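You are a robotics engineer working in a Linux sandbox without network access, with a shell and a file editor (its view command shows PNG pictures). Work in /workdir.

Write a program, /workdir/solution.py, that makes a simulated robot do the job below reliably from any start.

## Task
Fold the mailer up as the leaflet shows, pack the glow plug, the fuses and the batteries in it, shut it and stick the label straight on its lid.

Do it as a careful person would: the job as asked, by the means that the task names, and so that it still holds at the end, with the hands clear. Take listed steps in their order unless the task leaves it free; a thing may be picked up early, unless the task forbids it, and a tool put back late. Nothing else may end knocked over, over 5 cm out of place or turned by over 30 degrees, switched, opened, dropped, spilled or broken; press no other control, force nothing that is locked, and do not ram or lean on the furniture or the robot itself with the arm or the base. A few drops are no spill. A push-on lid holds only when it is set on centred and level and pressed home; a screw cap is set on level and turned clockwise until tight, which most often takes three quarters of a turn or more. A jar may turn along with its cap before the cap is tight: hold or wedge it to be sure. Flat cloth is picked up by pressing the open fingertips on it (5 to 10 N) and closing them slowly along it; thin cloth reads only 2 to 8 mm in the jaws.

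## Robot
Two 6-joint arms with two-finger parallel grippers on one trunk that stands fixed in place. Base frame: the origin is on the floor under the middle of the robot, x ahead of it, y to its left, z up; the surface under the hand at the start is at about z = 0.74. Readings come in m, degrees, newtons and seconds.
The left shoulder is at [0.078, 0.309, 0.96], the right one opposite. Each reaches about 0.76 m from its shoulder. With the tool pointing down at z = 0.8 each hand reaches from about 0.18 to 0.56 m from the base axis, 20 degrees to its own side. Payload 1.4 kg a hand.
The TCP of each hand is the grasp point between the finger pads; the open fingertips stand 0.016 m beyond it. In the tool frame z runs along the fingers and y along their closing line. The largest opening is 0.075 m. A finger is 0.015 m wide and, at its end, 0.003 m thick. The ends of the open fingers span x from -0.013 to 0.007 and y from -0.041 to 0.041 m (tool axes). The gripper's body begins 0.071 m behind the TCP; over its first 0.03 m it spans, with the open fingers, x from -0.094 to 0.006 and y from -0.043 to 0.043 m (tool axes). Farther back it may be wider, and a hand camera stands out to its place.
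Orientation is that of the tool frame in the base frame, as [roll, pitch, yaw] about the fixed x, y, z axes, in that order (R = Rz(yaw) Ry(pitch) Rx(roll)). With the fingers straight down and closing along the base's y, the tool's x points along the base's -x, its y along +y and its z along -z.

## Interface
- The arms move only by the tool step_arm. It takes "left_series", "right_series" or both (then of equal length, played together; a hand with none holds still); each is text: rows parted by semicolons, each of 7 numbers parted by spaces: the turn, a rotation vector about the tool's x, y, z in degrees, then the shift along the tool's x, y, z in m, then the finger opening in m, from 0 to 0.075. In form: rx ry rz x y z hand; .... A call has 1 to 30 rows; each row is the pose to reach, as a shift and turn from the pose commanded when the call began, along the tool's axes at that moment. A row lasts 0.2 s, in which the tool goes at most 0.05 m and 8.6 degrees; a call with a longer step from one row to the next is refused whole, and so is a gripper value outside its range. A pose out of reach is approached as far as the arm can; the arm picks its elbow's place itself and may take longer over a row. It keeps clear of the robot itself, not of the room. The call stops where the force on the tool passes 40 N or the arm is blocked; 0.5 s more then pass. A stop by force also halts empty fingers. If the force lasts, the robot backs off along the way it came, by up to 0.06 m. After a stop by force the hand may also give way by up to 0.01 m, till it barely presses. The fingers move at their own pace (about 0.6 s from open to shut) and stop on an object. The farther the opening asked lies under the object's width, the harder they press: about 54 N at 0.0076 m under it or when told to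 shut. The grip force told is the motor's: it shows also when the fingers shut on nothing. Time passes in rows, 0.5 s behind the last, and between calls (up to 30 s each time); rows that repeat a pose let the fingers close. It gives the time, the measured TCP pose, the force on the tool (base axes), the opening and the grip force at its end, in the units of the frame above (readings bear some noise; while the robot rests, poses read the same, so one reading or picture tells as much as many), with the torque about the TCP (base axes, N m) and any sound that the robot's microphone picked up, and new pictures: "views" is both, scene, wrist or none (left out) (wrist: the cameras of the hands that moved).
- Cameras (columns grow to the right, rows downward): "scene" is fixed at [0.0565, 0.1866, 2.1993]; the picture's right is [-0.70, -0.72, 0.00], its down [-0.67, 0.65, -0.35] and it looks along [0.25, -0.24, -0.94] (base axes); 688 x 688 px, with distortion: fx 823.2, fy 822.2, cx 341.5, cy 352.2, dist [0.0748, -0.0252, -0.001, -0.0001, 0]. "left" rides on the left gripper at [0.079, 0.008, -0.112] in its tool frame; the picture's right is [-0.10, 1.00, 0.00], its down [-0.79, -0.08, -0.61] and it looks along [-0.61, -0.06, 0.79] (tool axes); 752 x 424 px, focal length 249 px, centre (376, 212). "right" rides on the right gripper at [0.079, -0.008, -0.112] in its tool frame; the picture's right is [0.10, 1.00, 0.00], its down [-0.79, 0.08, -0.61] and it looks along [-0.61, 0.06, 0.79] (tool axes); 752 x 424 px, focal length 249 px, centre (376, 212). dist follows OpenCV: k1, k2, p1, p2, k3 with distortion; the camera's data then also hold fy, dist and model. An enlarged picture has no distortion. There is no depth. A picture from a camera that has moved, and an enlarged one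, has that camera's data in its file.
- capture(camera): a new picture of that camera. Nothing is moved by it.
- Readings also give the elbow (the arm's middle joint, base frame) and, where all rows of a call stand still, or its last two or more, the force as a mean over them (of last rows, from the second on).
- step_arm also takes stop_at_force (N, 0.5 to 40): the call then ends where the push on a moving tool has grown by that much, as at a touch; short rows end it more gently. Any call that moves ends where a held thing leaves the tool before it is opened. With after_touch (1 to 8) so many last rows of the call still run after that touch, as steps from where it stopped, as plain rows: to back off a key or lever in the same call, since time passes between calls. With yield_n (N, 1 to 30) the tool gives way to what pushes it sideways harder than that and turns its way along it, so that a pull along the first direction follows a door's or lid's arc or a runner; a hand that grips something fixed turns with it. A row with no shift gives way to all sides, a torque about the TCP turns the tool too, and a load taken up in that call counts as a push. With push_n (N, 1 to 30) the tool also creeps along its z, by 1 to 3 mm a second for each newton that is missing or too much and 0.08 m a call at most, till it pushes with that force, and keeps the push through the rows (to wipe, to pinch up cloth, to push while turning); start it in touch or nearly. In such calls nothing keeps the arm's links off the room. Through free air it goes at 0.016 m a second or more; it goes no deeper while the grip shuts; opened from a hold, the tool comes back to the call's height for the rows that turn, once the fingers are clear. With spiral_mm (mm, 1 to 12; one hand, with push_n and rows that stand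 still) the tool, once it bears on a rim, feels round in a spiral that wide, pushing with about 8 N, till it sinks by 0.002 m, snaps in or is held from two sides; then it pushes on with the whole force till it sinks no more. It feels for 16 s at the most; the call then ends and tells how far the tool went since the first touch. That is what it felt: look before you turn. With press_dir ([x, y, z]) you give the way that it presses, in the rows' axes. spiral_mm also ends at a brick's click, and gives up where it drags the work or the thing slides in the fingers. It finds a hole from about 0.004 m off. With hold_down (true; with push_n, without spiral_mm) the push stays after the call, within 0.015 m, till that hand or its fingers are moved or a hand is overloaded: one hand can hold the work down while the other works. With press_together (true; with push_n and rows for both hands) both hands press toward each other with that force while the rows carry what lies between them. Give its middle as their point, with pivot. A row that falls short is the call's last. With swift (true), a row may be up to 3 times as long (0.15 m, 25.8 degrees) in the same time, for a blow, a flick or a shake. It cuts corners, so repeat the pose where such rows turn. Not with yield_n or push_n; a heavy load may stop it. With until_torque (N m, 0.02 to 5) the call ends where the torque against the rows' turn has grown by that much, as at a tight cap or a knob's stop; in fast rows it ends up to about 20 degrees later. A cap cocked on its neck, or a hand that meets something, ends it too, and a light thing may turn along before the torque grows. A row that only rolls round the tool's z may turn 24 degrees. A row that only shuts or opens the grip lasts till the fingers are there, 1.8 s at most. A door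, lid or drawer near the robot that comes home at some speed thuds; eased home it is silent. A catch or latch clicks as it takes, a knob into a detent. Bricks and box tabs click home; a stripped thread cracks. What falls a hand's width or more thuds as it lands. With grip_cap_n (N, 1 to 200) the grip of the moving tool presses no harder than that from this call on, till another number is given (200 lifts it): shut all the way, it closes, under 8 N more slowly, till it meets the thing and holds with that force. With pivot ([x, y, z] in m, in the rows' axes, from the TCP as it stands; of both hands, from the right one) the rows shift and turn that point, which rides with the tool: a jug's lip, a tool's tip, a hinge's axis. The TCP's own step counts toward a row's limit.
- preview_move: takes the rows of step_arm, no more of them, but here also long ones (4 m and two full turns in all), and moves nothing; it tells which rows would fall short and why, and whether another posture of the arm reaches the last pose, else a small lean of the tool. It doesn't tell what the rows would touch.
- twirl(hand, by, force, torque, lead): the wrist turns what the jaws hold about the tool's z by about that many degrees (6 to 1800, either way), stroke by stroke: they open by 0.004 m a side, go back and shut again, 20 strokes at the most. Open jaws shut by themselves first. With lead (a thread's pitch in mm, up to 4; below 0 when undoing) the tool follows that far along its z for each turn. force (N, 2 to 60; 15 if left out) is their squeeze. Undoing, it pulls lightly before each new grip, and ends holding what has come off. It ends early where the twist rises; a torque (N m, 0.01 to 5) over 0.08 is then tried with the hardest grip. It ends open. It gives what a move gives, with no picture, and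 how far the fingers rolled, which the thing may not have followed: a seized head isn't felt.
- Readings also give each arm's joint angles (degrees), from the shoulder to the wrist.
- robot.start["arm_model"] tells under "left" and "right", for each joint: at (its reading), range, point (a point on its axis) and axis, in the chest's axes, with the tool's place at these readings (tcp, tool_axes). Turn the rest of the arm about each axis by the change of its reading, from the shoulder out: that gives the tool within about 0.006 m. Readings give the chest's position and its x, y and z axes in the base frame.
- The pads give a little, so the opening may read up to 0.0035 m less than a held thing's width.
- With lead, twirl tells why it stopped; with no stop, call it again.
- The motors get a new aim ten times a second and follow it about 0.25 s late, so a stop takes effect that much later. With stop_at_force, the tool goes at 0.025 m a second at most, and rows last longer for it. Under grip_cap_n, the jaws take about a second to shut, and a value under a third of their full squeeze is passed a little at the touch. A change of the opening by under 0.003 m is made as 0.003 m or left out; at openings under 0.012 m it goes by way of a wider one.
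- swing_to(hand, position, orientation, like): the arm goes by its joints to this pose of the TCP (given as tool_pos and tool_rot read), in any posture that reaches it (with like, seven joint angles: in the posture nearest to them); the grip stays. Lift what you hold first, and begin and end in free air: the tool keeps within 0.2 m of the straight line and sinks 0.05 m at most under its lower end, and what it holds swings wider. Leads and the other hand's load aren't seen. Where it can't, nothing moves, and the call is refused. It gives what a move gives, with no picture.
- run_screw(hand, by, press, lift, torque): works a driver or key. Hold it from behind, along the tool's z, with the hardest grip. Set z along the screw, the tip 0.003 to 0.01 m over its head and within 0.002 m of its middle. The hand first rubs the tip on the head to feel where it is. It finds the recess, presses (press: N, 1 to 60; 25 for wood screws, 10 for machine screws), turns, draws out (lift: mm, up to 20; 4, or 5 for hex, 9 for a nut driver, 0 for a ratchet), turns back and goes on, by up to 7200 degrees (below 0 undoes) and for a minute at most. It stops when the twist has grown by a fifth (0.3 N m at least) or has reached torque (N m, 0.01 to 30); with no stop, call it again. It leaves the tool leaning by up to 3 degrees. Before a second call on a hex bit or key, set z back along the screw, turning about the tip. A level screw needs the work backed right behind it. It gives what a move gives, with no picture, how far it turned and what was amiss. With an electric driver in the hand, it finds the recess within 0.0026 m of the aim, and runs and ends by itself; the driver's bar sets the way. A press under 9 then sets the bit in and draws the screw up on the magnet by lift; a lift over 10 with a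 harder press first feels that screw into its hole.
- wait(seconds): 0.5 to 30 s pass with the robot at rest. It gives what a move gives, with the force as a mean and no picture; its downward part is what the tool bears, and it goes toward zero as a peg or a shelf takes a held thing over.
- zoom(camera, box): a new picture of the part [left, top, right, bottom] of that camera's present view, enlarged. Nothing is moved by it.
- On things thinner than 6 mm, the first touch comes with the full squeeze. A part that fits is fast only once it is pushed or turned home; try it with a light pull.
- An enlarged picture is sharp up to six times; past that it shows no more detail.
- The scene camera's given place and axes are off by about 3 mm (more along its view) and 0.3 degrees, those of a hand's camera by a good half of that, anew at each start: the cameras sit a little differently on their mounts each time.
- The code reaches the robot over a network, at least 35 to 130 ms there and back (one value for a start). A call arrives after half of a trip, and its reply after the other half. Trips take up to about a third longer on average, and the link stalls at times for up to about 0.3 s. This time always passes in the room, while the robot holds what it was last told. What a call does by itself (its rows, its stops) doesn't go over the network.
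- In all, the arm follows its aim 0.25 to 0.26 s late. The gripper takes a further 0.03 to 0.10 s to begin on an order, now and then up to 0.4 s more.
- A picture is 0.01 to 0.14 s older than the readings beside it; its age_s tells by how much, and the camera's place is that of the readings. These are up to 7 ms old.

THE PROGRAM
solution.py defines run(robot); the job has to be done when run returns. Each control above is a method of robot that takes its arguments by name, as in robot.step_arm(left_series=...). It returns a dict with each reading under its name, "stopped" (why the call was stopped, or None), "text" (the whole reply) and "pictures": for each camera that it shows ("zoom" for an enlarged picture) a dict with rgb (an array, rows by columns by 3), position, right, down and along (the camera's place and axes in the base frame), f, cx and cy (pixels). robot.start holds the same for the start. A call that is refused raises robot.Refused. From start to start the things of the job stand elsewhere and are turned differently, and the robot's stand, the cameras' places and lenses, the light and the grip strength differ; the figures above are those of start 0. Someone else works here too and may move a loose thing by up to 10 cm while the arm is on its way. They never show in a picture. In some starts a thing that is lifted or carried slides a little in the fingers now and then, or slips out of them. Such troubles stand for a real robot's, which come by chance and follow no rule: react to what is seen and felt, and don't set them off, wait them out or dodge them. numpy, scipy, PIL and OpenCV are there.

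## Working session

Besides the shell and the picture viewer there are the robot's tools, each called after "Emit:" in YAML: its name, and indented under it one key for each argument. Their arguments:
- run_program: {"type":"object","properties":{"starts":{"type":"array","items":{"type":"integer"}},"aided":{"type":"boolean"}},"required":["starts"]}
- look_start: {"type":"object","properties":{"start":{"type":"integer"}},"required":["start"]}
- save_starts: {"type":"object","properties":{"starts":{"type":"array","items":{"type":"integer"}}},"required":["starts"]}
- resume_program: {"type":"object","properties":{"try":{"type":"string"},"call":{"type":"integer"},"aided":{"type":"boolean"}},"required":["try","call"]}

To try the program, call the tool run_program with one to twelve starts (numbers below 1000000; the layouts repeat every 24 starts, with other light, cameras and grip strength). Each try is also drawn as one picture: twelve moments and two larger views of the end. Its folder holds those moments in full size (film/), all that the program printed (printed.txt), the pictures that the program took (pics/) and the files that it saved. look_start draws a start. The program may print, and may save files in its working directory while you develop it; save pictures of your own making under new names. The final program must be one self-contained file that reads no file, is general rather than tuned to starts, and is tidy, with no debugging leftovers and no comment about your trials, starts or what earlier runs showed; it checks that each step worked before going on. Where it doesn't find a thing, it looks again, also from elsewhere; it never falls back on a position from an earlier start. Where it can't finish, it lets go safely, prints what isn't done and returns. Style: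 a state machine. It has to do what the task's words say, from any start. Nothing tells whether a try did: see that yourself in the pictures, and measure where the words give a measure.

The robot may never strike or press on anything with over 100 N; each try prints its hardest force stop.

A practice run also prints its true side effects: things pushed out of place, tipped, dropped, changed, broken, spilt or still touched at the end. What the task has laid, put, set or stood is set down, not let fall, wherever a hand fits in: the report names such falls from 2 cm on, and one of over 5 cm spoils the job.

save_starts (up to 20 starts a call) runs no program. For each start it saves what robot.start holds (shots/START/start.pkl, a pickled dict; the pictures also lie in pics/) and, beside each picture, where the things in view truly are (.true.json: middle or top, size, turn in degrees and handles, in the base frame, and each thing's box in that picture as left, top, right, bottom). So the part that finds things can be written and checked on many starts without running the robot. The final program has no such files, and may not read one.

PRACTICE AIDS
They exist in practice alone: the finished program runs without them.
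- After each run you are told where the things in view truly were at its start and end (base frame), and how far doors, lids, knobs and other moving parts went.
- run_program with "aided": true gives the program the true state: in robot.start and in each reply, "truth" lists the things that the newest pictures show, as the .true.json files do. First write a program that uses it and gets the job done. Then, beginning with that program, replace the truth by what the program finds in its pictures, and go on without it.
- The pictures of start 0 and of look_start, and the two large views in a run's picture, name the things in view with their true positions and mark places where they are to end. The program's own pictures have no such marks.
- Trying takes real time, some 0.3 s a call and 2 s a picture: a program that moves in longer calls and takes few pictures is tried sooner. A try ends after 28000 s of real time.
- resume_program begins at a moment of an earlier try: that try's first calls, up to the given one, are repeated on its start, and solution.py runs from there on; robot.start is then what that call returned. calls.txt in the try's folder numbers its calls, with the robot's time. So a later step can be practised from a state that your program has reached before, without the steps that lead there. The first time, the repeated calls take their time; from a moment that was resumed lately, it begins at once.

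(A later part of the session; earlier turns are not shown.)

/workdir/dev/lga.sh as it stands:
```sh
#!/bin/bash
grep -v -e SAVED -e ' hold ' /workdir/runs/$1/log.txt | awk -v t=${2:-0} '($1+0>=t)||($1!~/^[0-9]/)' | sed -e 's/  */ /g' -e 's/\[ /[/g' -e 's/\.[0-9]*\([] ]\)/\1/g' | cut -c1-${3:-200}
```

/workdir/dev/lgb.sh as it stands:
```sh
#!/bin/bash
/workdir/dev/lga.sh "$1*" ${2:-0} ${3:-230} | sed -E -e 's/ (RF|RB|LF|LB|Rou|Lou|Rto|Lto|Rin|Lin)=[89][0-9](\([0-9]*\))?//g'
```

```bash
cd /workdir; cat src/45_goods.py src/60_job.py dev/x8.py dev/over.py
```

```text
class Packer(Worker):
    """Handles the cartons and the label. Their poses are given in the base frame."""

    def spot(self, thing, picture):
        """Notes where a picture just taken shows a thing, and tells whether it does."""
        T = thing.sight(picture, self.mailer.camera(picture))
        LOG('  spot', thing.name, picture.camera, None if T is None else (T[:3, 3], round(bearing(T[:3, 0]))), thing.share)
        if T is None or not (200 < T[0, 3] < 850 and abs(T[1, 3]) < 680):
            return False
        thing.T = T
        return True

    def find(self, *things):
        """Seeks things from one viewpoint after another."""
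        missing = list(things)
        arm = self.right if self.label in things else self.left
        for x, y, camera in [(None, 0, 0), (330, 330, 180), (440, 200, 150), (430, 430, 200), (330, 120, 160), (300, 440, 130)]:
            if x is not None:
                arm = self.right if self.label in missing else self.left
                R = attitude(camera * arm.side, (180, 30))
                self.rig.play(self.route(arm, pose([x, y * arm.side, 230], R), 120))
            for picture in map(self.rig.picture, ('scene', arm.name)):
                missing = [thing for thing in missing if not self.spot(thing, picture)]
                if not missing:
                    return
        raise Trouble('the %s cannot be found' % missing[0].name)

    def close_in(self, arm, thing, T, opening):
        """Takes a hand to a pose near a thing, and looks at the thing from there."""
        before = thing.T
        self.rig.play(self.route(arm, T, 100).grip(opening).dwell(3))
        if not self.spot(thing, self.rig.picture(arm.name)):
            self.rig.play(self.up(arm, 100))
            self.find(thing)
            raise Trouble('the %s was not where it had been' % thing.name)
        if thing is not self.label and thing.T[:3, 0] @ before[:3, 0] < 0:
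            thing.T = thing.T @ flat_pose(0, 0, 180)
        if gap(before, thing.T)[0] > 35 or gap(before, thing.T)[1] > 15:
            raise Trouble('the %s has been moved' % thing.name)

    def carton_grasp(self, carton):
        """The best grasp on a carton, in its frame, and the hand's lean; or None if there is none."""
        arm, found = self.left, []
        fingers = np.vstack([finger_points(carton.size[1] + 20)[::3], HAND_POINTS])
        for lean in carton.leans:
            for camera in (0, 180):
                G = standing(attitude(camera, (camera, lean)), 0, 0, 4 - carton.height)
                poses = [shifted(carton.T @ G, UP * z) for z in (0, 40, 80)]
                if all(arm.posture(T) is not None for T in poses):
                    found.append((min(self.clearance(poses, fingers, carton), 14), -len(found), G, lean))
        return max(found)[2:] if found and max(found)[0] > 5 else None

    def put_in(self, carton, G, lean):
        """Picks a carton up and sets it down at its place in the mailer."""
        arm, width = self.left, carton.size[1]
        self.close_in(arm, carton, shifted(carton.T @ G, UP * 70), width + 24)
        T = carton.T @ G
        self.rig.play(Path(arm).to(shifted(T, UP * 22), rows=3))
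        self.rig.settle(arm, shifted(T, UP * 22))
        self.rig.play(Path(arm).to(T, rows=3))
        self.rig.settle(arm, T)
        self.rig.play(Path(arm).grip(0).dwell(6), grip_cap_n=12)
        LOG('gripped', carton.name, arm.width, apply(inv(carton.T), arm.true_pose()[:3, 3]))
        if abs(arm.width - width + 1) > 5:
            raise Trouble('the %s was missed' % carton.name)
        x, y, camera, roll = carton.berth
        T = standing(attitude(camera, (camera, lean), (90, roll)), x, y, CARD + 3 + width / 2 * sin(roll))
        arm.shape, carton.T = np.vstack([HAND_POINTS, apply(inv(G), carton.corners)]), None
        for _ in range(3):
            before = self.mailer.M
            self.rig.play(self.route(arm, self.at(shifted(T, UP * 80)), 85), loaded=True)
            self.look()
            if max(gap(before, self.mailer.M)) < 15:
                break
        self.rig.play(Path(arm).to(self.at(shifted(T, UP * 62)), rows=2), loaded=True)
        self.rig.settle(arm, self.at(shifted(T, UP * 62)))
        self.rig.play(Path(arm).to(self.at(shifted(T, UP * 24)), step=15), loaded=True)
        self.rig.settle(arm, self.at(shifted(T, UP * 24)))
        self.rig.play(Path(arm).to(self.at(T), step=8).by(NO_FORCE, force=-UP * 1.5).dwell(), loaded=True)
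        REP('set', arm)
        self.rig.play(Path(arm).to(arm.true_pose()).grip(width + 6).dwell(2))
        arm.shape = HAND_POINTS
        self.rig.play(Path(arm).by(-arm.true_pose()[:3, 2] * [0.5, 0.5, 1] * 85), grip_cap_n=200)

    def drag(self, carton, goal):
        """Slides a carton over the table with a fingertip."""
        arm, found = self.left, []
        shift = np.r_[goal - carton.T[:2, 3], 0]
        home = bearing(arm.points[0] - carton.T[:3, 3])
        for lean in (15, 30, 42, 52):
            for camera in (0, 70, -70):
                R = attitude(home + camera, (home, lean))
                T = standing(R, *carton.T[:2, 3], carton.size[2])
                poses = [shifted(T, v) for v in (UP * 60, 0, shift / 2, shift, shift + UP * 60)]
                if all(arm.posture(step) is not None for step in poses):
                    found.append((min(self.clearance(poses, but=carton), 14), -len(found), R, poses[0]))
        if not found:
            raise Trouble('the %s is out of reach' % carton.name)
        R, above = max(found)[2:]
        self.close_in(arm, carton, above, 0)
        T = standing(R, *carton.T[:2, 3], carton.size[2])
        self.rig.play(Path(arm).to(shifted(T, UP * 12), rows=3))
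        self.rig.settle(arm, shifted(T, UP * 12))
        pull = unit(shift) * 2.5 - UP * 5
        self.rig.play(Path(arm).to(T, -UP * 5, rows=3).dwell().by(unit(shift), force=pull).by(shift, force=pull, step=20))
        carton.T = shifted(carton.T, shift)
        self.rig.play(self.up(arm, 80))
        if not self.spot(carton, self.rig.picture(arm.name)):
            self.find(carton)


# ---------------------------------------------------------------- the job

LIFTED = 6      # from this angle on, fingers get under a panel's edge
UPRIGHT = 66    # a wall or an ear that stays at this angle is folded


class Job(Packer):
    """The state machine. Each state does one thing, looks at the result and names the next state."""

    def survey(self):
        pictures = {name: Picture(data, name) for name, data in self.rig.robot.start['pictures'].items()}
        self.mailer.place(450, 0, 0)
        self.mailer.place(*self.mailer.search(pictures['scene'], (450, 0, 0), 200, 180), 6, 3)
        self.mailer.observe(pictures['scene'])
        self.mailer.observe(pictures['left'], pictures['right'])
        for arm in self.rig.arms.values():
            self.rig.swing_to(arm, pose([330, 250 * arm.side, 170], attitude(150 * arm.side)))
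        return 'loosen_ends'

    def sideways(self):
        """With the lid to one side: the hand at the front wall, the one at the lid, their place and their camera."""
        if self.mailer.M[0, 0] < 0:
            return self.left, self.right, 35, 0
        return self.right, self.left, -35, 180

    def loosen_ends(self):
        """Bends the flap and the front wall a little, so that fingers get under them."""
        at_front, at_lid, x, camera = self.sideways()
        if self.angles['flap'] < LIFTED:
            bend = edge_bend(self.angles, 'flap', 'flap', x, attitude(camera, (90, 1)), 0, 6, 14)
            self.fold(at_lid, bend, 42, at_front, standing(attitude(camera, (-90, 28)), x, 165, CARD))
        elif self.angles['front'] < LIFTED:
            bend = edge_bend(self.angles, 'front', 'front', x, attitude(camera, (-90, 1)), 0, 6.5, 14)
            self.fold(at_front, bend, 40, at_lid, standing(attitude(camera, (90, 35)), x, 35, CARD))
        else:
            return 'raise_walls'
        return 'loosen_ends'

    def raise_walls(self):
        at_front, at_lid, x, camera = self.sideways()
        if self.angles['back'] < 60:
            bend = edge_bend(self.angles, 'back', 'flap', 1.5 * x, attitude(camera, (90, 35)), 22, 1.3, 0.7, {'lid': 12, 'flap': 4})
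            self.fold(at_lid, bend, 131, at_front, standing(attitude(camera, (-90, 50)), 0, -46, CARD))
        elif self.angles['front'] < UPRIGHT:
            bend = edge_bend(self.angles, 'front', 'front', x, attitude(camera, (-90, 45)), 16, 5, 2)
            self.fold(at_front, bend, 142, at_lid, standing(attitude(camera, (90, 10)), x, 13, CARD))
        else:
            return 'turn_round'
        return 'raise_walls'

    def turn_round(self):
        """Turns the lid away from the robot."""
        goal = flat_pose(400, 0, -90)
        distance, angle = gap(self.mailer.M, goal)
        if distance < 25 and angle < 8:
            return 'fold_ears'
        self.carry(goal)
        return 'turn_round'

    def hands(self, sign):
        """With the lid away from the robot: the hand on the side of this sign, and the other one."""
        return (self.right, self.left) if sign > 0 else (self.left, self.right)

    def set_back(self):
        """Bends the back wall on until it stays upright."""
        if self.angles['back'] > UPRIGHT:
            return 'fold_ears'
        sign = 1 if self.mailer.M[1, 3] < 30 else -1
        arm, holder = self.hands(sign)
        self.fold(arm, hook_bend(self.angles, sign), 141, holder, standing(leaning(10, 25, -sign), -sign * 172, 0, CARD))
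        return 'set_back'

    @staticmethod
    def on_base(sign):
        return standing(leaning(32, 12, sign), sign * 35, -2, CARD)

    def fold_ears(self):
        for ear in ('right back ear', 'right front ear', 'left back ear', 'left front ear'):
            if self.angles[ear] < UPRIGHT:
                sign = AWAY[ear][0]
                arm, holder = self.hands(sign)
                self.fold(arm, ear_bend(self.angles, ear), 150, holder, self.on_base(-sign))
                return 'fold_ears'
        return 'roll_sides'

    def roll_sides(self):
        for side, sign in (('right', 1), ('left', -1)):
            outer, top, inner = (side + part for part in (' outer', ' top', ' inner'))
            if self.angles[outer] + self.angles[top] + self.angles[inner] > 255:
                continue
            arm, holder = self.hands(sign)
            if room_under(inner, self.angles, leaning(0, 0, sign)) < 9:
                bend = edge_bend(self.angles, outer, inner, 0, leaning(0, 1, sign), 0, 2.5, 13, {top: 36, inner: 16})
                bend.easing = (2, 30)
                self.fold(arm, bend, 17, holder, self.on_base(-sign))
            else:
                self.roll(arm, Roll(self.angles, side), holder, self.on_base(-sign))
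            return 'roll_sides'
        return 'done'
def experiment(robot):
    w,name=begin(robot,Job)
    if getattr(DEV,'dry',0):
        for c in w.cartons: t=DEV.truth[c.name];c.T=pose(np.array(t['centre'])*1000-UP*740,turn(UP*t['yaw']))
        Packer.spot=lambda *a:True
        G=globals();G['abs']=lambda v:np.abs(v)*(0 if np.ndim(v)==0 else 1)
    w.rig.play(w.park(w.left),w.route(w.right,w.at(shifted(on_wall(1),[60,-10,90]))));w.find(*w.cartons)
    for c in w.cartons:
        g=w.carton_grasp(c);LOG(c.name,None if g is None else g[1])
        if g is None or c.name=='fuses': w.drag(c,np.array([450,330.]));TC(c.name);g=w.carton_grasp(c)
        w.put_in(c,*g);w.look();w.spot(c,w.rig.picture('left'));TC(c.name);c.T=None;SAVE('packed'+c.name[0])
    w.rig.play(w.park(w.left),w.park(w.right));SNAP(110);TC(*[c.name for c in w.cartons])


# ======== DEV OVERLAY
import os, io, time, pickle, base64, zlib, traceback
np.set_printoptions(precision=1, suppress=True, linewidth=200)
DEV = type('D', (), {})()
DEV.log = None; DEV.n = 0; DEV.t = 0; DEV.truth = {}; DEV.live = {}; DEV.k = 0; DEV.worker = None; DEV.trace = 0; DEV.pics = True; DEV.more = 0; DEV.keys = set(); DEV.keyed = 0
def LOG(*a):
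    if DEV.log is None: DEV.log = open('log.txt', 'w')
    print('%5.1f' % DEV.t, *[('%.1f' % x if isinstance(x, (float, np.floating)) else x) for x in a], file=DEV.log, flush=True)
def start_number():
    import re
    return int(re.findall(r'start(\d+)', os.getcwd())[-1])
def variant(): return start_number() // 24
def short(n): return ''.join(w[0].upper() if w in ('left', 'right') else w[:2] for w in n.split()).replace('frea', 'F').replace('baea', 'B')
TN = {'front': 'front wall', 'back': 'back wall', 'lid': 'lid', 'flap': 'tuck flap'}
for _s in ('left ', 'right '):
    TN.update({_s + 'front ear': _s + 'front ear', _s + 'back ear': _s + 'back ear', _s + 'outer': _s + 'outer wall', _s + 'top': _s + 'wall top', _s + 'inner': _s + 'inner wall', _s + 'wing': _s + 'lid wing'})
def true_angles(): return {n: DEV.live['mailer ' + TN[n]]['now'] for n in PANELS[1:] if 'mailer ' + TN[n] in DEV.live}
def fmt(a, lim=1.9): return ' '.join('%s=%.0f' % (short(n), v) for n, v in a.items() if abs(v) > lim)
def true_place():
    m = DEV.live.get('mailer')
    return '' if m is None else '@%.0f,%.0f,%.0f t%.0f' % (m['centre'][0] * 1000, m['centre'][1] * 1000, m['yaw'], m['tilt'])
class Proxy:
    def __init__(s, r): s.r = r; s.start = r.start; s.note(r.start)
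    def note(s, x):
        DEV.t = x.get('t', DEV.t)
        if x.get('truth') is not None:
            DEV.live = {t['name']: t for t in x['truth']}; DEV.truth.update(DEV.live)
    def __getattr__(s, n):
        def f(**k):
            x = getattr(s.r, n)(**k); DEV.n += 1; s.note(x)
            if x.get('stopped'): LOG('STOPPED', x['stopped'])
            new = set(x) - DEV.keys; DEV.keys |= new
            DEV.keyed = 1
            for line in x.get('text', '').split('\n'):
                if any(w in line.lower() for w in ('sound', 'heard', 'click', 'thud', 'microph')): LOG('TEXT', line[:200])
            return x
        return f
def hull(opening):
    P = [finger_points(opening)[::7]]; w = 46 + opening * .32
    P.append([(x, y, z) for x in np.linspace(-95, 5, 9) for y in np.linspace(-w, w, 8) for z in (-87, -106)])
    P.append([(-45 + 30 * cos(a), 30 * sin(a), z) for a in range(0, 360, 30) for z in range(-110, -240, -15)])
    P.append([(x, y, z) for x in range(0, 101, 14) for y in (-22, 0, 22) for z in (-124, -150)])
    return np.vstack(P)
def card_gap(X, angles):
    best = (999, '')
    for n, F in panel_frames(angles).items():
        Y = apply(inv(F), X); d = np.hypot(np.maximum(outside(OUTLINE[n], Y), 0), Y[:, 2]).min() - HALF
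        best = min(best, (d, n))
    return best
def REP(tag, *arms):
    w = DEV.worker; o = []
    for a in arms:
        o += [a.name[0], w.where(a)[:3, 3], 'aim', (inv(w.mailer.M) @ a.forward(a.aim))[:3, 3], 'F', w.mailer.M[:3, :3].T @ a.felt] + (['w', a.width] if a.width > 1 else [])
    LOG(tag, *o, '|', fmt(true_angles()), true_place())
def TRUE(arm):
    w = DEV.worker; k = w.mailer; p = w.rig.picture(arm.name); A = {**k.angles, **true_angles()}
    C = inv(k.M) @ k.camera(p); mount = inv(arm.forward(arm.angles)) @ p.pose @ pose(k.x[k.MOUNTS[arm.name]])
    g = EdgeFit([View(p, C)], np.diag([8, 8, 8, 3, 3, 3]) ** 2, A, {}, np.zeros(6), [30, 20, 12, 8, 5, 3, 3])
    LOG('      true', (g.views[0].nudged(g.x) @ inv(mount))[:3, 3], g.x[3:6], g.matched, g.missed, fmt(true_angles()))
def TC(*names):
    m = DEV.live.get('mailer') or DEV.truth['mailer']; M = flat_pose(m['centre'][0] * 1000, m['centre'][1] * 1000, m['yaw'])
    for n in names:
        t = DEV.live.get(n); c = None if t is None else np.array(t['centre']) * 1000 - UP * 740
        LOG('  truly', n, *([] if t is None else [c, 'in mailer', apply(inv(M), c), wrap(t['yaw'] - m['yaw']), 'tilt', t['tilt']]))
def SNAP(r=170, p=None):
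    w = DEV.worker
    if not DEV.pics: return
    pic = DEV.scene; p = w.mailer.M[:3, 3] + UP * 40 if p is None else p
    u = pic.pixels(p, pic.pose); r = r * pic.focal[0] / np.linalg.norm(p - pic.pose[:3, 3])
    w.rig.robot.zoom(camera='scene', box=[int(max(0, u[0] - r)), int(max(0, u[1] - r)), int(min(688, u[0] + r)), int(min(688, u[1] + r))])
_observe = Tracker.observe
def observe(self, *pictures):
    if not getattr(DEV, 'dry', 0):
        os.makedirs('obs', exist_ok=True); b = io.BytesIO()
        Pk(b).dump((self, [({k: getattr(p, k) for k in ('camera', 'focal', 'centre', 'distortion', 'pose')}, cv2.imencode('.png', p.rgb)[1]) for p in pictures], DEV.live))
        open('obs/%03d.pkl' % (DEV.k + 1), 'wb').write(b.getvalue())
    before = self.x[24:].copy(); A = dict(self.angles); t0 = time.time(); ok = _observe(self, *pictures); f = self.last_fit; DEV.k += 1
    for p in pictures:
        if p.camera == 'scene': DEV.scene = Picture.__new__(Picture); DEV.scene.__dict__ = {k: getattr(p, k) for k in ('pose', 'focal', 'centre', 'distortion')}
    T = true_angles(); d = self.x[24:] - before
    LOG('  see%d' % DEV.k, ''.join(p.camera[0] for p in pictures), 'ok' if ok else 'FAIL', '%d/%d' % (f.matched, f.missed), 'd%.0f,%.0f,%.0f' % tuple(d), *([f.x[:f.n], time.time() - t0] if DEV.more else []),
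        *['%s=%.0f(%s)' % (short(n), f.angles[n], '%.0f' % T[n] if n in T else '') for n in A if abs(f.angles[n] - A[n]) > 2 or abs(f.angles[n] - T.get(n, f.angles[n])) > 3])
    os.makedirs('fit', exist_ok=True); cv2.imwrite('fit/%03d.jpg' % DEV.k, drawfit(pictures, f))
    return ok
def drawfit(pictures, f):
    I = [p.rgb[..., ::-1].copy() for p in pictures]
    for u, g, s, h, n in zip(*f.marks): cv2.circle(I[n], tuple(np.round(u).astype(int).tolist()), 1, ((0, 255, 0) if s else (255, 200, 0)) if g else ((128, 128, 128) if h else (0, 0, 255) if s else (255, 0, 255)), -1)
    return np.hstack([cv2.resize(i, (i.shape[1] * I[0].shape[0] // i.shape[0], I[0].shape[0])) for i in I])
Tracker.observe = observe
_play = Rig.play
def play(self, *paths, **options):
    from scipy.spatial import cKDTree
    w = DEV.worker; n = max(len(p.rows) for p in paths); worst = [(999, 0), (999, 0, ''), (999, 0)]
    for p in paths: p.dwell(n - len(p.rows))
    for i in range(n):
        H = {a.name: apply(a.forward(a.aim), hull(a.opening)) for a in self.arms.values()}
        for p in paths:
            H[p.arm.name] = X = apply(p.arm.forward(p.rows[i][0]), hull(p.rows[i][2]))
            body = X[hull(p.rows[i][2])[:, 2] < -45]; d, name = card_gap(apply(inv(w.mailer.M), body), w.mailer.angles)
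            worst[1] = min(worst[1], (d, i, p.arm.name[0] + ':' + name), (body[:, 2].min(), i, 'table'))
            low = X[X[:, 2] < 190]
            if len(low): worst[2] = min(worst[2], (low[:, 0].min(), i))
        H = {a.name: apply(a.command, hull(a.opening)) for a in self.arms.values()}
        for p in paths:
            q, f = p.rows[i][:2]; H[p.arm.name] = apply(p.arm.forward(q - p.arm.offset + (SERVO_GIVE + GEAR_GIVE) * p.arm.torques(q, f)), hull(p.rows[i][2]))
        worst[0] = min(worst[0], (cKDTree(H['left']).query(H['right'])[0].min(), i))
    if worst[0][0] < 30: LOG('   !hands %.0f row %d/%d' % (*worst[0], n))
    if worst[1][0] < 4: LOG('   !card %.0f row %d %s' % worst[1], n)
    if worst[2][0] < 175: LOG('   !shelf %.0f row %d' % worst[2])
    if not DEV.trace: return _play(self, *paths, **options)
    first, step = DEV.trace; DEV.trace = 0; first = first % n
    cuts = sorted({0, n, *range(first, n, step)})
    for a, b in zip(cuts, cuts[1:]):
        part = []
        for p in paths:
            q = Path(p.arm); q.rows = p.rows[a:b]; part.append(q)
        _play(self, *part, **options); REP('    r%d' % b, *[p.arm for p in paths])
        if getattr(DEV, 'cam', 0): TRUE(self.arms[DEV.cam])
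Rig.play = play
class Pk(pickle.Pickler):
    def persistent_id(s, o):
        if isinstance(o, type) and globals().get(o.__name__) is o and o.__name__ != 'Rotation': return ('c', o.__name__)
        if isinstance(o, Proxy): return ('robot',)
        if type(o).__name__ == 'EdgeFit': return ('none',)
class Un(pickle.Unpickler):
    def persistent_load(s, p): return globals()[p[1]] if p[0] == 'c' else DEV.robot if p[0] == 'robot' else None
def SAVE(name):
    b = io.BytesIO(); Pk(b).dump((name, DEV.worker, DEV.n, DEV.k, DEV.scene.__dict__, DEV.truth))
    open('state_%d_%d_%s.pkl' % (start_number(), round(DEV.t * 10), name), 'wb').write(b.getvalue()); LOG('== SAVED', name, 'call', DEV.n)
STATES = {}
def begin(robot, make):
    """returns (worker, name of the saved state or None)"""
    DEV.robot = Proxy(robot)
    if DEV.t > 0.5:
        key = min((k for k in STATES if k[0] == start_number()), key=lambda k: abs(k[1] - DEV.t * 10))
        name, DEV.worker, DEV.n, DEV.k, sc, tr = Un(io.BytesIO(zlib.decompress(base64.b64decode(STATES[key])))).load()
        DEV.scene = Picture.__new__(Picture); DEV.scene.__dict__ = sc; DEV.truth = {**tr, **DEV.truth}; LOG('resumed', key, name)
        for k, v in make(DEV.robot).__dict__.items() if 'arm_model' in robot.start else (): DEV.worker.__dict__.setdefault(k, v)
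        DEV.worker.rig.__dict__.setdefault('clicks', 0); w = DEV.worker
        if not hasattr(w, 'things'): w.cartons, w.label = goods(), Label(); w.things = w.cartons + [w.label]
        for a in w.rig.arms.values(): a.__dict__.setdefault('shape', HAND_POINTS)
        return DEV.worker, name
    DEV.worker = make(DEV.robot)
    return DEV.worker, None
def run(robot):
    try: experiment(robot)
    except Exception: LOG('TRACE', [(f.name, f.lineno) for f in traceback.extract_tb(__import__('sys').exc_info()[2])], traceback.format_exc().strip().split('\n')[-1]); print(traceback.format_exc()[-120:])
```

```bash
cd /workdir; dev/lgb.sh 049 | tail -80
```

```text
380 resumed (44, 3802) seatedL
383 spot glow plug scene (array([341.4, 241.3, 9]), 75) 0.8
383 spot fuses scene (array([622.2, 170.7, 8 ]), 58) 1.0
383 spot batteries scene (array([472.9, 248.2, 8]), -43) 1.0
383 glow plug 12
387 spot glow plug left (array([314 , 236.5, 9]), 73) 1.0
396 gripped glow plug 21 [-1 -2 -5]
399 see42 lr ok 210/57 d-1,5,-1
407 set l [5 -19 13] aim [-0 -26 8] F [1 0 6] w 21 | fr=89 ba=87 li=-10 @431,5,-93 t4
409 !card -1 row 2 l:flap 3
410 see43 lr ok 251/62 d2,0,0 fl=13(48)
410 spot glow plug left (array([392 , 3.5, 10]), 89) 1.0
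410 truly glow plug [408 7 12] in mailer [-0 -21 12 ] -180 tilt 0
410 fuses None
410 !card -1 row 0 l:flap 25
417 spot fuses left (array([612.3, 167.2, 9]), 57) 1.0
425 spot fuses left (array([438.7, 326.3, 7]), 60) 1.0
425 truly fuses [454 325 8] in mailer [-319 13 8 ] -29 tilt 0
430 spot fuses left (array([440.6, 331.8, 7]), 59) 1.0
437 gripped fuses 39 [1 -0 -1]
437 !card -1 row 12 l:flap 13
440 see44 lr FAIL 72/230 d0,0,0 fl=13(48)
440 see45 lr FAIL 112/256 d0,0,0 fl=13(48)
440 see46 lr FAIL 144/350 d0,0,0 li=3(-0) fl=14(48)
440 see47 lr ok 383/147 d-8,1,0 fl=12(48)
440 !card -1 row 3 l:flap 4
444 see48 lr FAIL 176/209 d0,0,0 li=2(-2) fl=12(43)
444 see49 lr ok 457/120 d4,24,-9 fl=12(43)
444 !card -1 row 2 l:flap 3
447 see50 lr ok 399/135 d11,2,-4 fr=92(89) fl=12(41)
454 set l [-31 32 26] aim [-30 20 9] F [0 -2 7] w 39 | fr=89 ba=89 @496,-52,-129 t0
454 !card -1 row 1 l:lid 3
457 see51 lr ok 530/91 d9,-7,-2 fr=93(89) fl=12(41)
457 spot fuses left None 0
457 truly fuses [528 -33 22] in mailer [-34 12 22 ] -88 tilt 23
457 batteries 35
462 spot batteries left None 0
463 spot batteries scene (array([427.4, 265 , 7]), 10) 1.0
463 TRACE [('run', 1736), ('experiment', 1748), ('put_in', 1434), ('close_in', 1413)] <run_path>.Trouble: the batteries was not where it had been
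```

```bash
cd /workdir; cat src/40_skills.py
```

```text
# ---------------------------------------------------------------- where fingers meet the card

CARD = 2 * HALF
WALL = 61       # the height of a double wall
ELASTIC = 16    # a crease bent by less than this springs back all the way
WALLS = ('front', 'back')
SIDES = {1: 'right', -1: 'left'}
KEPT = 0.55     # the share of a deep bend that stays


def on_edge(panel, angles, x, R, overlap):
    """Shut fingers that bear on a panel's free edge from outside and reach past it by the overlap."""
    F, away = panel_frames(angles)[panel], AWAY[panel]
    edge = away * (OUTLINE[panel] @ away[:2]).max() + abs(np.cross(away, UP)) * x
    along, normal = F[:3, :3] @ away, F[:3, 2]
    inward = -R[:, 1] * np.sign(R[:, 1] @ away)
    face = unit(np.cross(np.cross(away, UP), inward))
    face = unit(face * -np.sign(face @ R[:, 2]) + 0.17 * inward)
    tip = apply(F, edge - UP * HALF) - overlap * (face if face @ normal > 0 else along)
    return pose(tip - 3 * inward, R)


def on_face(panel, angles, spot, R):
    """Shut fingers that bear on a panel's outer face, with their tips behind a spot on it."""
    F = panel_frames(angles)[panel]
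    points = SHUT_FINGERS @ R.T @ F[:3, :3] + [*spot, 0]
    depth = points[outside(OUTLINE[panel], points) < 0, 2].max() + HALF
    return pose(apply(F, [*spot, -depth]), R)


class Bend:
    """The way of a hand that bends a crease.

    place(angles) gives the hand's pose. panel is the one that it pushes: across, and inward to its crease.
    give tells how far other creases yield meanwhile.
    """

    def __init__(self, angles, crease, panel, place, push, inward=0.0, give=None):
        self.rest, self.crease, self.panel, self.place = dict(angles), crease, panel, place
        self.push, self.inward, self.give = push, inward, give or {}
        self.start = angles[crease]
        self.shift, self.outward, self.easing = np.zeros(3), 0.0, (45, 75)

    def load(self, angle):
        return np.clip((angle - self.start) / ELASTIC, 0, 1)

    def angles(self, angle):
        given = {name: self.rest[name] + give * self.load(angle) for name, give in self.give.items()}
        return {**self.rest, **given, self.crease: angle}

    def pose(self, angle):
        return shifted(self.place(self.angles(angle)), self.shift)

    def opening(self, angle):
        return 0

    def directions(self, angle):
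        """Along the pushed panel, away from its crease, and across it."""
        F = panel_frames(self.angles(angle))[self.panel]
        return F[:3, :3] @ AWAY[self.panel], F[:3, 2]

    def aside(self, angle):
        """The level direction in which the fingers come off the card."""
        along, across = self.directions(angle)
        upright_crease = self.panel.endswith(('ear', 'wing'))
        return unit(-across * [1, 1, 0]) if upright_crease else AWAY[self.panel]

    def force(self, angle):
        along, across = self.directions(angle)
        return across * self.push * self.load(angle) + along * (self.outward - np.interp(angle, self.easing, [self.inward, 0]))

    def left_at(self, angle):
        """The angle that the crease keeps after it was bent to this one."""
        return max(self.start, KEPT * angle - np.interp(angle, [20, 130], [8, 0]))


def room_under(panel, angles, R):
    """How far fingers can reach past a panel's edge before they meet the table."""
    return max(0, on_edge(panel, angles, 0, R, 0)[2, 3] - standing(R, 0, 0)[2, 3])


def edge_bend(angles, crease, panel, x, R, overlap, push, inward, give=None):
    """A bend by a free edge, with as much of the overlap as there is room for."""
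    overlap = min(overlap, room_under(panel, angles, R) / -R[2, 2])
    return Bend(angles, crease, panel, lambda bent: on_edge(panel, bent, x, R, overlap), push, inward, give)


def leaning(forward, outward, sign):
    """With the lid away from the robot: a hand that leans back from the lid, and out to the side of that sign."""
    return attitude(-90, (-90, forward), (90 - 90 * sign, outward))


def ear_bend(angles, ear):
    sign = AWAY[ear][0]

    def place(bent):
        angle = bent[ear]
        if 'front' in ear:
            R = leaning(np.interp(angle, [0, 150], [5, 25]), np.interp(angle, [0, 150], [20, 10]), sign)
            return on_face(ear, bent, (sign * 128, -84), R)
        R = leaning(np.interp(angle, [15, 85, 150], [0, 38, 45]), np.interp(angle, [70, 150], [45, 12]), sign)
        return on_face(ear, bent, (sign * 125, 80), R)

    return Bend(angles, ear, ear, place, 1.8)


def wing_bend(angles, wing):
    sign = AWAY[wing][0]

    def place(bent):
        angle = bent[wing]
        bent['lid'] += 3 * cos(angle) * min(1, (angle - angles[wing]) / ELASTIC)
        return on_face(wing, bent, (sign * 116, 174), leaning(np.interp(angle, [15, 85, 155], [0, 35, 48]), 50, sign))

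    return Bend(angles, wing, wing, place, 1.0)


def on_wall(sign):
    return standing(leaning(28, 35, sign), sign * 89, -12, WALL)


def on_front(angles, camera, x, lean):
    """Fingers astride the front wall."""
    R = attitude(camera, (camera, lean), (-90, 90 - min(angles['front'], 90)))
    return pose(apply(panel_frames(angles)['front'], [x * cos(camera), -88, 0]), R)


def on_corner(angles, sign, lean, opening, panel):
    """Fingers astride the flap's crease, with the front one on the flap or the back one on the lid."""
    R = attitude(90 - 90 * sign, (90 - 90 * sign, 18), (-90, lean))
    way = 1 if panel == 'flap' else -1
    spot = apply(panel_frames(angles)[panel], (sign * 15, 224.3 + 30 * way, -HALF))
    return pose(spot + R[:, 1] * np.sign(R[1, 1]) * way * opening / 2 - R[:, 2] * 2, R)


def on_flap(angles, sign):
    """Fingers that take the flap by its faces."""
    R = attitude(90 - 90 * sign, (90 - 90 * sign, 20), (-90, angles['back'] + angles['lid'] + angles['flap'] - 90))
    return pose(apply(panel_frames(angles)['flap'], (sign * 25, 236, 0)), R)


def between(stages, step=12):
    """Rows of numbers that lead from each stage to the next, without the first."""
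    stages = np.array(stages, float)
    return [a + t * (b - a) for a, b in zip(stages, stages[1:])
            for t in np.linspace(0, 1, int(abs(b - a).max() / step) + 2)[1:]]


def on_ears(angles, sign, reach=35):
    """Open fingers whose slanting edges lie across the ears at one side, this far out: their pose and opening."""
    frames, side = panel_frames(angles), SIDES[sign]
    x, y = sign * (90 + reach), np.interp(reach, [28, 52.5], [111, 97])
    front, back = apply(frames[side + ' front ear'], (x, -y, 0)), apply(frames[side + ' back ear'], (x, y, 0))
    R = attitude(90 + 90 * sign, (90 - 90 * sign, 50))
    return pose((front + back) / 2 + R @ [14, 0, 8], R), back[1] - front[1] - 9


class Roll(Bend):
    """Raises a side wall and rolls its inner wall down: first with shut fingers, then between the two.

    Its angle is the outer wall's up to 90, and goes on with the turn of the inner wall.
    """

    def __init__(self, angles, side):
        super().__init__(angles, side + ' outer', side + ' inner', None, 1.7, 1.0)
        self.top, self.sign = side + ' top', AWAY[self.panel][0]
        self.creases = self.crease, self.top, self.panel
        self.room = min(12, (room_under(self.panel, angles, leaning(28, 37, self.sign)) - 4) / cos(40))

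    def angles(self, angle):
        turned = max(self.rest[self.top] + self.rest[self.panel] + 15 * self.load(angle), angle - 90)
        top = min(turned * 0.65, 85)
        return {**self.rest, self.crease: min(angle, 90), self.top: top, self.panel: turned - top}

    def grasp(self, angle):
        """The hand's pose and opening."""
        lean = np.interp(angle, [90, 180, 240], [30, 13, -7])
        R = leaning(31, lean, self.sign)
        outward = R[:, 1] * np.sign(R[0, 1]) * self.sign
        upper = on_edge(self.panel, self.angles(angle), 0, R, np.interp(angle, [45, 90], [self.room, 12]))
        upper = shifted(upper, -outward * np.interp(angle, [150, 225], [0, 3]))
        wall = 93.2 + HALF + np.interp(angle, [135, 190, 245], [30, 16, 4])
        opening = 72 if angle < 135 else np.clip((wall - self.sign * upper[0, 3]) / cos(lean), 14, 72)
        return shifted(upper, outward * opening / 2), opening

    def pose(self, angle):
        return self.grasp(angle)[0]

    def opening(self, angle):
        return self.grasp(angle)[1]

    def force(self, angle):
        wall = -AWAY[self.panel] * np.interp(angle, [200, 270], [0, 2])
        return super().force(angle) * np.interp(angle, [120, 160, 225, 260], [1, 2, 2, 0]) + wall


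# ---------------------------------------------------------------- skills

HOLD = 24       # the force with which a hand holds the mailer down


class Worker:
    """The movements that the job is made of. Poses are given in the mailer's frame."""

    def __init__(self, robot):
        self.rig = Rig(robot)
        self.left, self.right = self.rig.arms['left'], self.rig.arms['right']
        self.mailer = Tracker(self.rig)
        self.angles = self.mailer.angles
        self.cartons, self.label = goods(), Label()
        self.things = self.cartons + [self.label]

    def at(self, T):
        return self.mailer.M @ T

    def way(self, v):
        return self.mailer.M[:3, :3] @ v

    def where(self, arm):
        return inv(self.mailer.M) @ arm.true_pose()

    @staticmethod
    def up(arm, height):
        """The path on which a hand eases off and rises to a height."""
        path = Path(arm).by(NO_FORCE, rows=1 + int(np.linalg.norm(arm.force) > 8))
        rise = height - path.pose[2, 3]
        return path.by(UP * rise) if rise > 3 else path

    def clearance(self, poses, shape=HAND_POINTS, but=None):
        """How near a hand in these poses comes to the mailer, the robot's own shelf or the things on the table."""
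        X = np.vstack([apply(T, shape) for T in poses])
        shelf = np.max([X[:, 0] - 155, abs(X[:, 1]) - 425, X[:, 2] - 170], 0).min()
        things = [thing.distance(X).min() for thing in self.things if thing.T is not None and thing is not but]
        return min(shelf, card_distance(self.angles, apply(inv(self.mailer.M), X)), *things)

    def route(self, arm, T, height=80):
        """A path that rises to a height and goes on to a pose of the base frame, by a detour where it must."""
        start = self.up(arm, height).pose
        enough = min(22, self.clearance([start, T], arm.shape) - 3)
        detours = [np.zeros(3), UP * 70, self.way([0, -110, 0]), np.array([-70, 0, 30]), np.array([-110, 0, 90])]
        ways = [(shifted(start, a), shifted(T, b)) for a in detours for b in detours]
        paths = []
        for A, B in sorted(ways, key=lambda w: gap(start, w[0])[0] + gap(*w)[0] + gap(w[1], T)[0]):
            path = self.up(arm, height).grip(0)
            first = len(path.rows) - 1
            if all(max(gap(start, step)) <= 1 or arm.posture(step) is not None for step in (A, B, T)):
                for step in (A, B, T):
                    if max(gap(path.pose, step)) > 1.5:
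                        path.swing(step)
                paths.append((self.clearance([arm.forward(row[0]) for row in path.rows[first:]], arm.shape), path))
                if paths[-1][0] >= enough:
                    break
        if not paths:
            raise Trouble('the %s hand cannot reach its place' % arm.name)
        return max(paths, key=lambda entry: entry[0])[1]

    def park(self, arm):
        """The path to a place at the hand's own side, from which its camera overlooks the table."""
        return self.route(arm, pose([290, 290 * arm.side, 190], attitude(130 * arm.side, (150 * arm.side, 12))))

    def look(self):
        """Checks the mailer's place and creases with the hands' cameras, and seeks it if it is elsewhere."""
        pictures = [self.rig.picture(name) for name in HANDS]
        if self.mailer.observe(*pictures):
            return
        known = self.mailer.x[Tracker.PLACE].copy()
        for picture in pictures + [self.rig.picture('scene')]:
            self.mailer.place(*self.mailer.search(picture, known, 120, 60), 8, 3)
            if self.mailer.observe(*pictures):
                return
        self.mailer.place(*known)
        raise Trouble('the mailer is not to be seen')

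    def approach(self, height, *goals):
        """Takes hands to this height above their places and looks; again if the mailer has been moved."""
        for _ in range(3):
            before = self.mailer.M
            self.rig.play(*[self.route(arm, self.at(shifted(T, UP * max(0, height - T[2, 3])))) for arm, T in goals])
            self.look()
            if max(gap(before, self.mailer.M)) < 15:
                return
        raise Trouble('the mailer does not lie still')

    def hold(self, arm, T, force, against=NO_FORCE):
        """A hand comes down on the card and presses."""
        T = self.at(T)
        against = self.way(against)
        self.rig.play(Path(arm).grip(0).to(shifted(T, UP * 10), rows=3).to(T, -UP * 3).to(T, (against - UP * force) / 2))
        REP('hold0', arm)
        excess = np.clip(arm.felt[2] - force / 2, -4, 10)
        self.rig.play(Path(arm).to(T, against - UP * (force - excess), rows=2))
        REP('hold1', arm)

    def pinch(self, arm, T, depth=45):
        """Takes a panel between the fingers."""
        self.rig.play(Path(arm).grip(30).to(self.at(shifted(T, -T[:3, 2] * depth)), rows=2).to(self.at(T), step=15))
        self.rig.settle(arm, self.at(T), 2.5)
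        self.rig.play(Path(arm).grip(0).dwell(3), grip_cap_n=30)
        REP('pinched', arm)
        if arm.width < 1:
            raise Trouble('the fingers missed the card')

    def unpinch(self, arm):
        path = Path(arm).to(arm.true_pose(), rows=2).grip(30).dwell(3)
        self.rig.play(path.by(-path.pose[:3, 2] * 55), grip_cap_n=200)

    def clamp(self, arm, sign):
        """Draws the ears at one side together, which stands the front and the back wall upright."""
        bias = 0
        for _ in range(5):
            walls = np.array([self.angles[name] for name in WALLS])
            reach = next((r for r in range(35, 45) if on_ears(self.angles, sign, r)[1] < 75), 45)
            path = Path(arm)
            for t in np.r_[0, 0, np.linspace(0, 1, 9)]:
                T, opening = on_ears({**self.angles, **dict(zip(WALLS, walls + t * (94 - walls)))}, sign, reach)
                above = not path.rows
                path.grip(min(opening, 75)).to(self.at(shifted(T, [0, bias, 10 * above])), -UP * min(14, 1.5 * len(path.rows)), rows=1 + 2 * above)
            self.rig.play(path.dwell())
            REP('clamped', arm)
            self.mailer.expect({name: 88 for name in WALLS}, UNSURE)
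            self.look()
            front, back = (self.angles[name] for name in WALLS)
            if min(front, back) > 85:
                return
            bias += np.clip(0.25 * (front - back), -2.5, 2.5)
            self.rig.play(self.up(arm, 80))
            self.mailer.expect({name: min(self.angles[name], 76) for name in WALLS}, 6)
            self.look()
        raise Trouble('the front and the back wall do not come upright')

    def withdraw(self, height, *arms):
        self.rig.play(*[self.up(arm, height) for arm in arms])
        self.look()

    def touch(self, arm, bend, holder, held):
        """One hand holds the mailer down, and the other comes against the card where the bend begins."""
        touch, aside = bend.pose(bend.start), bend.aside(bend.start)
        beside = shifted(touch, aside * 12)
        above = shifted(beside, -touch[:3, 2] * 55)
        if holder is None:
            self.approach(80, (arm, above))
        elif held is None:
            self.approach(90, (holder, on_ears(self.angles, -bend.sign)[0]), (arm, above))
            self.clamp(holder, -bend.sign)
        else:
            self.approach(80, (holder, held), (arm, above))
            self.hold(holder, held, min(HOLD, 10 * bend.push + bend.inward), aside * min(6, 2 + bend.inward))
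        raised = touch[2, 3] - standing(touch[:3, :3], 0, 0)[2, 3]
        down = -UP * np.interp(raised, [0, 3], [3.5 if bend.inward > 3 else 1, 0])
        path = Path(arm).grip(bend.opening(bend.start)).to(self.at(above)).to(self.at(blend(above, beside, 0.75))).to(self.at(beside), down, rows=2)
        self.rig.play(path.to(self.at(touch), down - self.way(aside) * bend.inward, rows=3).dwell())
        error = self.where(arm)[:3, 3] - touch[:3, 3]
        LOG('touch', bend.crease, error, 'F', self.mailer.M[:3, :3].T @ arm.felt)
        if bend.inward > 3:
            bend.shift = np.clip(error, -6, 6)

    def follow(self, arm, bend, start, goal):
        path = Path(arm)
        for angle in np.linspace(start, goal, int((goal - start) / 11) + 2)[1:]:
            path.grip(bend.opening(angle)).to(self.at(bend.pose(angle)), self.way(bend.force(angle)), 10 if bend.inward > 3 else 30)
        return path

    def stroke(self, arm, bend, goal):
        """Bends a crease towards the goal, harder while the fingers lag behind, and tells the angle reached."""
        angles = np.arange(bend.start, goal + 30)
        places = np.array([bend.pose(angle)[:3, 3] for angle in angles])
        marks = [bend.start] + [mark for mark in (60, 100, 125) if bend.start + 20 < mark < goal - 12] + [goal] * 4
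        for start, mark in zip(marks, marks[1:]):
            self.rig.play(self.follow(arm, bend, start, mark))
            here = self.where(arm)[:3, 3]
            misses = np.linalg.norm(places - here, axis=1)
            reached = angles[misses.argmin()]
            REP('   stroke %.0f/%.0f off %.0f push %.1f out %.1f' % (reached, mark, misses.min(), bend.push, bend.outward), arm)
            if misses.min() > 20 or reached > goal - 2 - bend.inward / 2:
                break
            along, across = bend.directions(reached)
            bend.push += np.clip(0.2 * (bend.pose(mark)[:3, 3] - here) @ across, -1, 2)
            if reached > 50:
                bend.outward += np.clip(0.2 * (places[misses.argmin()] - here) @ along, -1, 1.5)
        return reached

    def release(self, arm, bend, angle):
        """The fingers go back with the card until it stays, and get clear of it."""
        path, rest = Path(arm), bend.left_at(angle)
        for step in np.linspace(angle, rest, int((angle - rest) / 15) + 2)[1:]:
            path.to(self.at(shifted(bend.pose(step), bend.aside(step) * 12 * (bend.inward > 3))))
        self.mailer.expect({bend.crease: rest}, UNSURE)
        self.mailer.expect({name: self.angles[name] + max(0, give - ELASTIC) for name, give in bend.give.items()}, 6)
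        self.rig.play(path.by(self.way(bend.aside(rest)) * 12).by(-path.pose[:3, 2] * 55))

    def fold(self, arm, bend, goal, holder, held):
        """Bends a crease past the angle at which it is to stay, lets it set, and looks at it."""
        self.touch(arm, bend, holder, held)
        reached = self.stroke(arm, bend, goal)
        if goal > 60:
            self.rig.wait(3)
            REP('   dwell', arm)
        self.release(arm, bend, reached)
        self.withdraw(90, *filter(None, (arm, holder)))

    def roll(self, arm, roll, holder, held):
        """Raises a side and rolls it in. Tells whether the double wall came shut."""
        self.touch(arm, roll, holder, held)
        self.rig.play(self.follow(arm, roll, roll.start, 250))
        REP('rolled', arm)
        shut = any(self.squeeze(arm, roll.sign) for _ in range(3))
        if shut:
            self.rig.play(Path(arm).to(arm.true_pose(), -UP * 5).dwell().by(-UP * 2, force=-UP * 21, rows=4).dwell(), grip_cap_n=9)
            REP('slid', arm)
        self.rig.play(Path(arm).to(arm.true_pose(), rows=2).grip(arm.width + 22).dwell(2))
        self.rig.play(self.up(arm, 80 if shut else 110), grip_cap_n=200)
        REP('up', arm)
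        self.mailer.expect(dict(zip(roll.creases, (90, 85, 95) if shut else (50, 50, 50))), 4 if shut else UNSURE)
        self.withdraw(80, holder)
        return shut

    def squeeze(self, arm, sign):
        """Shuts a double wall. The hand rocks outward meanwhile, which lifts the tabs over the base."""
        here = arm.true_pose()[:3, 3]
        inward, outward, upright = (pose(here, self.way(leaning(31, lean, sign))) for lean in (-7, 4, 0))
        self.rig.play(Path(arm).to(inward).grip(0).dwell(2).to(outward, rows=3).dwell().to(upright).dwell(), grip_cap_n=25)
        REP('squeezed', arm)
        if arm.width < 11:
            return True
        self.rig.play(Path(arm).grip(arm.width + 7).to(inward))
        return False

    def seat(self, arm, sign, y):
        """Presses a double wall down by its top, which drives its tabs home."""
        T = standing(leaning(28, 0, sign), sign * 88.5, y, WALL + 1)
        self.hold(arm, T, 18)
        self.rig.play(Path(arm).dwell(3))
        self.withdraw(85, arm)

    def crease_flap(self, arm, holder, sign):
        """Takes the flap between the fingers and turns it over as far as the wrist allows."""
        def grasp(lid, flap):
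            return self.at(on_flap({**self.angles, 'lid': lid, 'flap': flap}, sign))

        def through(*stages):
            path = Path(arm)
            for lid, flap in between(stages):
                path.to(grasp(lid, flap))
            return path

        T = on_flap(self.angles, sign)
        self.approach(80, (arm, shifted(T, -T[:3, 2] * 55)), (holder, on_wall(-sign)))
        self.hold(holder, on_wall(-sign), 20)
        start = self.angles['lid'], self.angles['flap']
        self.pinch(arm, on_flap(self.angles, sign), 52)
        far = next(flap for flap in range(104, 60, -2) if arm.solve(grasp(-14, flap + 4), arm.aim)[1] < 1)
        self.rig.play(through(start, (-14, far)).dwell(2))
        REP('turned %d' % far, arm)
        self.rig.wait(2)
        self.rig.play(through((-14, far), (0, KEPT * far)))
        self.unpinch(arm)
        self.mailer.expect({'flap': KEPT * far, 'lid': 0}, UNSURE)
        self.withdraw(90, holder)

    def astride(self, arm, sign, panel, *stages):
        """The path through stages of lid angle, flap angle, the hand's lean, its opening and its downward push."""
        path = Path(arm)
        for lid, flap, lean, opening, push in between(stages):
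            T = on_corner({**self.angles, 'lid': lid, 'flap': flap}, sign, lean, opening, panel)
            path.grip(opening).to(self.at(T), -UP * push)
        return path

    def tuck(self, arm, sign):
        """Pinches the corner of lid and flap, and brings it down so that the flap goes in behind the front wall."""
        self.approach(0, (arm, shifted(on_corner(self.angles, sign, 10, 46, 'flap'), UP * 30)))
        lid, flap = self.angles['lid'], self.angles['flap']
        T = self.at(on_corner(self.angles, sign, 10, 46, 'flap'))
        self.rig.play(Path(arm).grip(46).to(shifted(T, UP * 15), rows=3))
        self.rig.settle(arm, shifted(T, UP * 15), 2)
        self.rig.play(Path(arm).to(T, -UP, rows=2))
        REP('landed', arm)
        DEV.trace = (4, 2); DEV.cam = arm.name
        self.rig.play(self.astride(arm, sign, 'flap', (lid, flap, 10, 46, 1), (max(lid, 5), flap + 15, 10, 46, 5), (max(lid, 8), 95, 8, 46, 5),
                                   (max(lid, 14), 118, 3, 44, 5), (max(lid, 24), 120, 0, 36, 5), (max(lid, 30), 132, 5, 26, 3), (45, 132, 20, 26, 2.5),
                                   (72, 130, 45, 26, 2)), grip_cap_n=15)
        DEV.trace = (2, 2); DEV.cam = arm.name
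        self.rig.play(self.astride(arm, sign, 'lid', (72, 130, 45, 26, 2), (76, 100, 18, 36, 3), (80, 95, 15, 56, 4), (91, 90, 15, 56, 14)).dwell(3), grip_cap_n=200)
        self.rig.play(self.up(arm, 140))
        self.mailer.expect({'lid': 88, 'flap': 90}, UNSURE)
        self.look()

    def carry_plan(self, goal):
        """The hand, and its grip on the front wall, that can take the mailer farthest towards the goal."""
        plans = []
        for arm in self.rig.arms.values():
            for camera in (0, 180):
                R = attitude(camera, (camera, 15), (-90, 90 - min(self.angles['front'], 90)))
                T = pose(apply(panel_frames(self.angles)['front'], [18 * cos(camera), -85, 0]), R)
                reached = [arm.posture(blend(self.mailer.M, goal, t) @ shifted(T, UP * z)) is not None
                           for t, z in [(0, 60)] + [(t, 0) for t in np.linspace(0, 1, 10)]]
                share = ((reached + [False]).index(False) - 2) / 9
                plans.append((share - 1e-4 * np.linalg.norm(self.at(T)[:3, 3] - arm.points[0]), share, arm, T))
        return max(plans, key=lambda plan: plan[0])[1:]

    def carry(self, goal):
        """Pinches the front wall and slides the mailer towards a goal."""
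        share, arm, T = self.carry_plan(goal)
        if share <= 0:
            raise Trouble('the front wall is out of reach')
        other = self.left if arm is self.right else self.right
        self.rig.play(self.park(other))
        self.approach(90, (arm, T))
        self.rig.play(Path(arm).grip(30).to(self.at(shifted(T, -T[:3, 2] * 45)), rows=2).to(self.at(T), step=15))
        self.rig.settle(arm, self.at(T), 2.5)
        self.rig.play(Path(arm).grip(0).dwell(3), grip_cap_n=20)
        REP('pinched', arm)
        if arm.width < 1:
            raise Trouble('the front wall was missed')
        T, start, path = self.where(arm), self.mailer.M, Path(arm)
        for t in np.linspace(0, share, 12)[1:]:
            path.to(blend(start, goal, t) @ T)
        self.rig.play(path.dwell())
        M = arm.true_pose() @ inv(T)
        self.mailer.place(*M[:2, 3], bearing(M[:3, 0]))
        REP('carried', arm)
        path = Path(arm).grip(30).dwell(3)
        self.rig.play(path.by(-path.pose[:3, 2] * 70), grip_cap_n=200)
        self.mailer.expect({'front': self.angles['front']}, 4)
        self.look()
```

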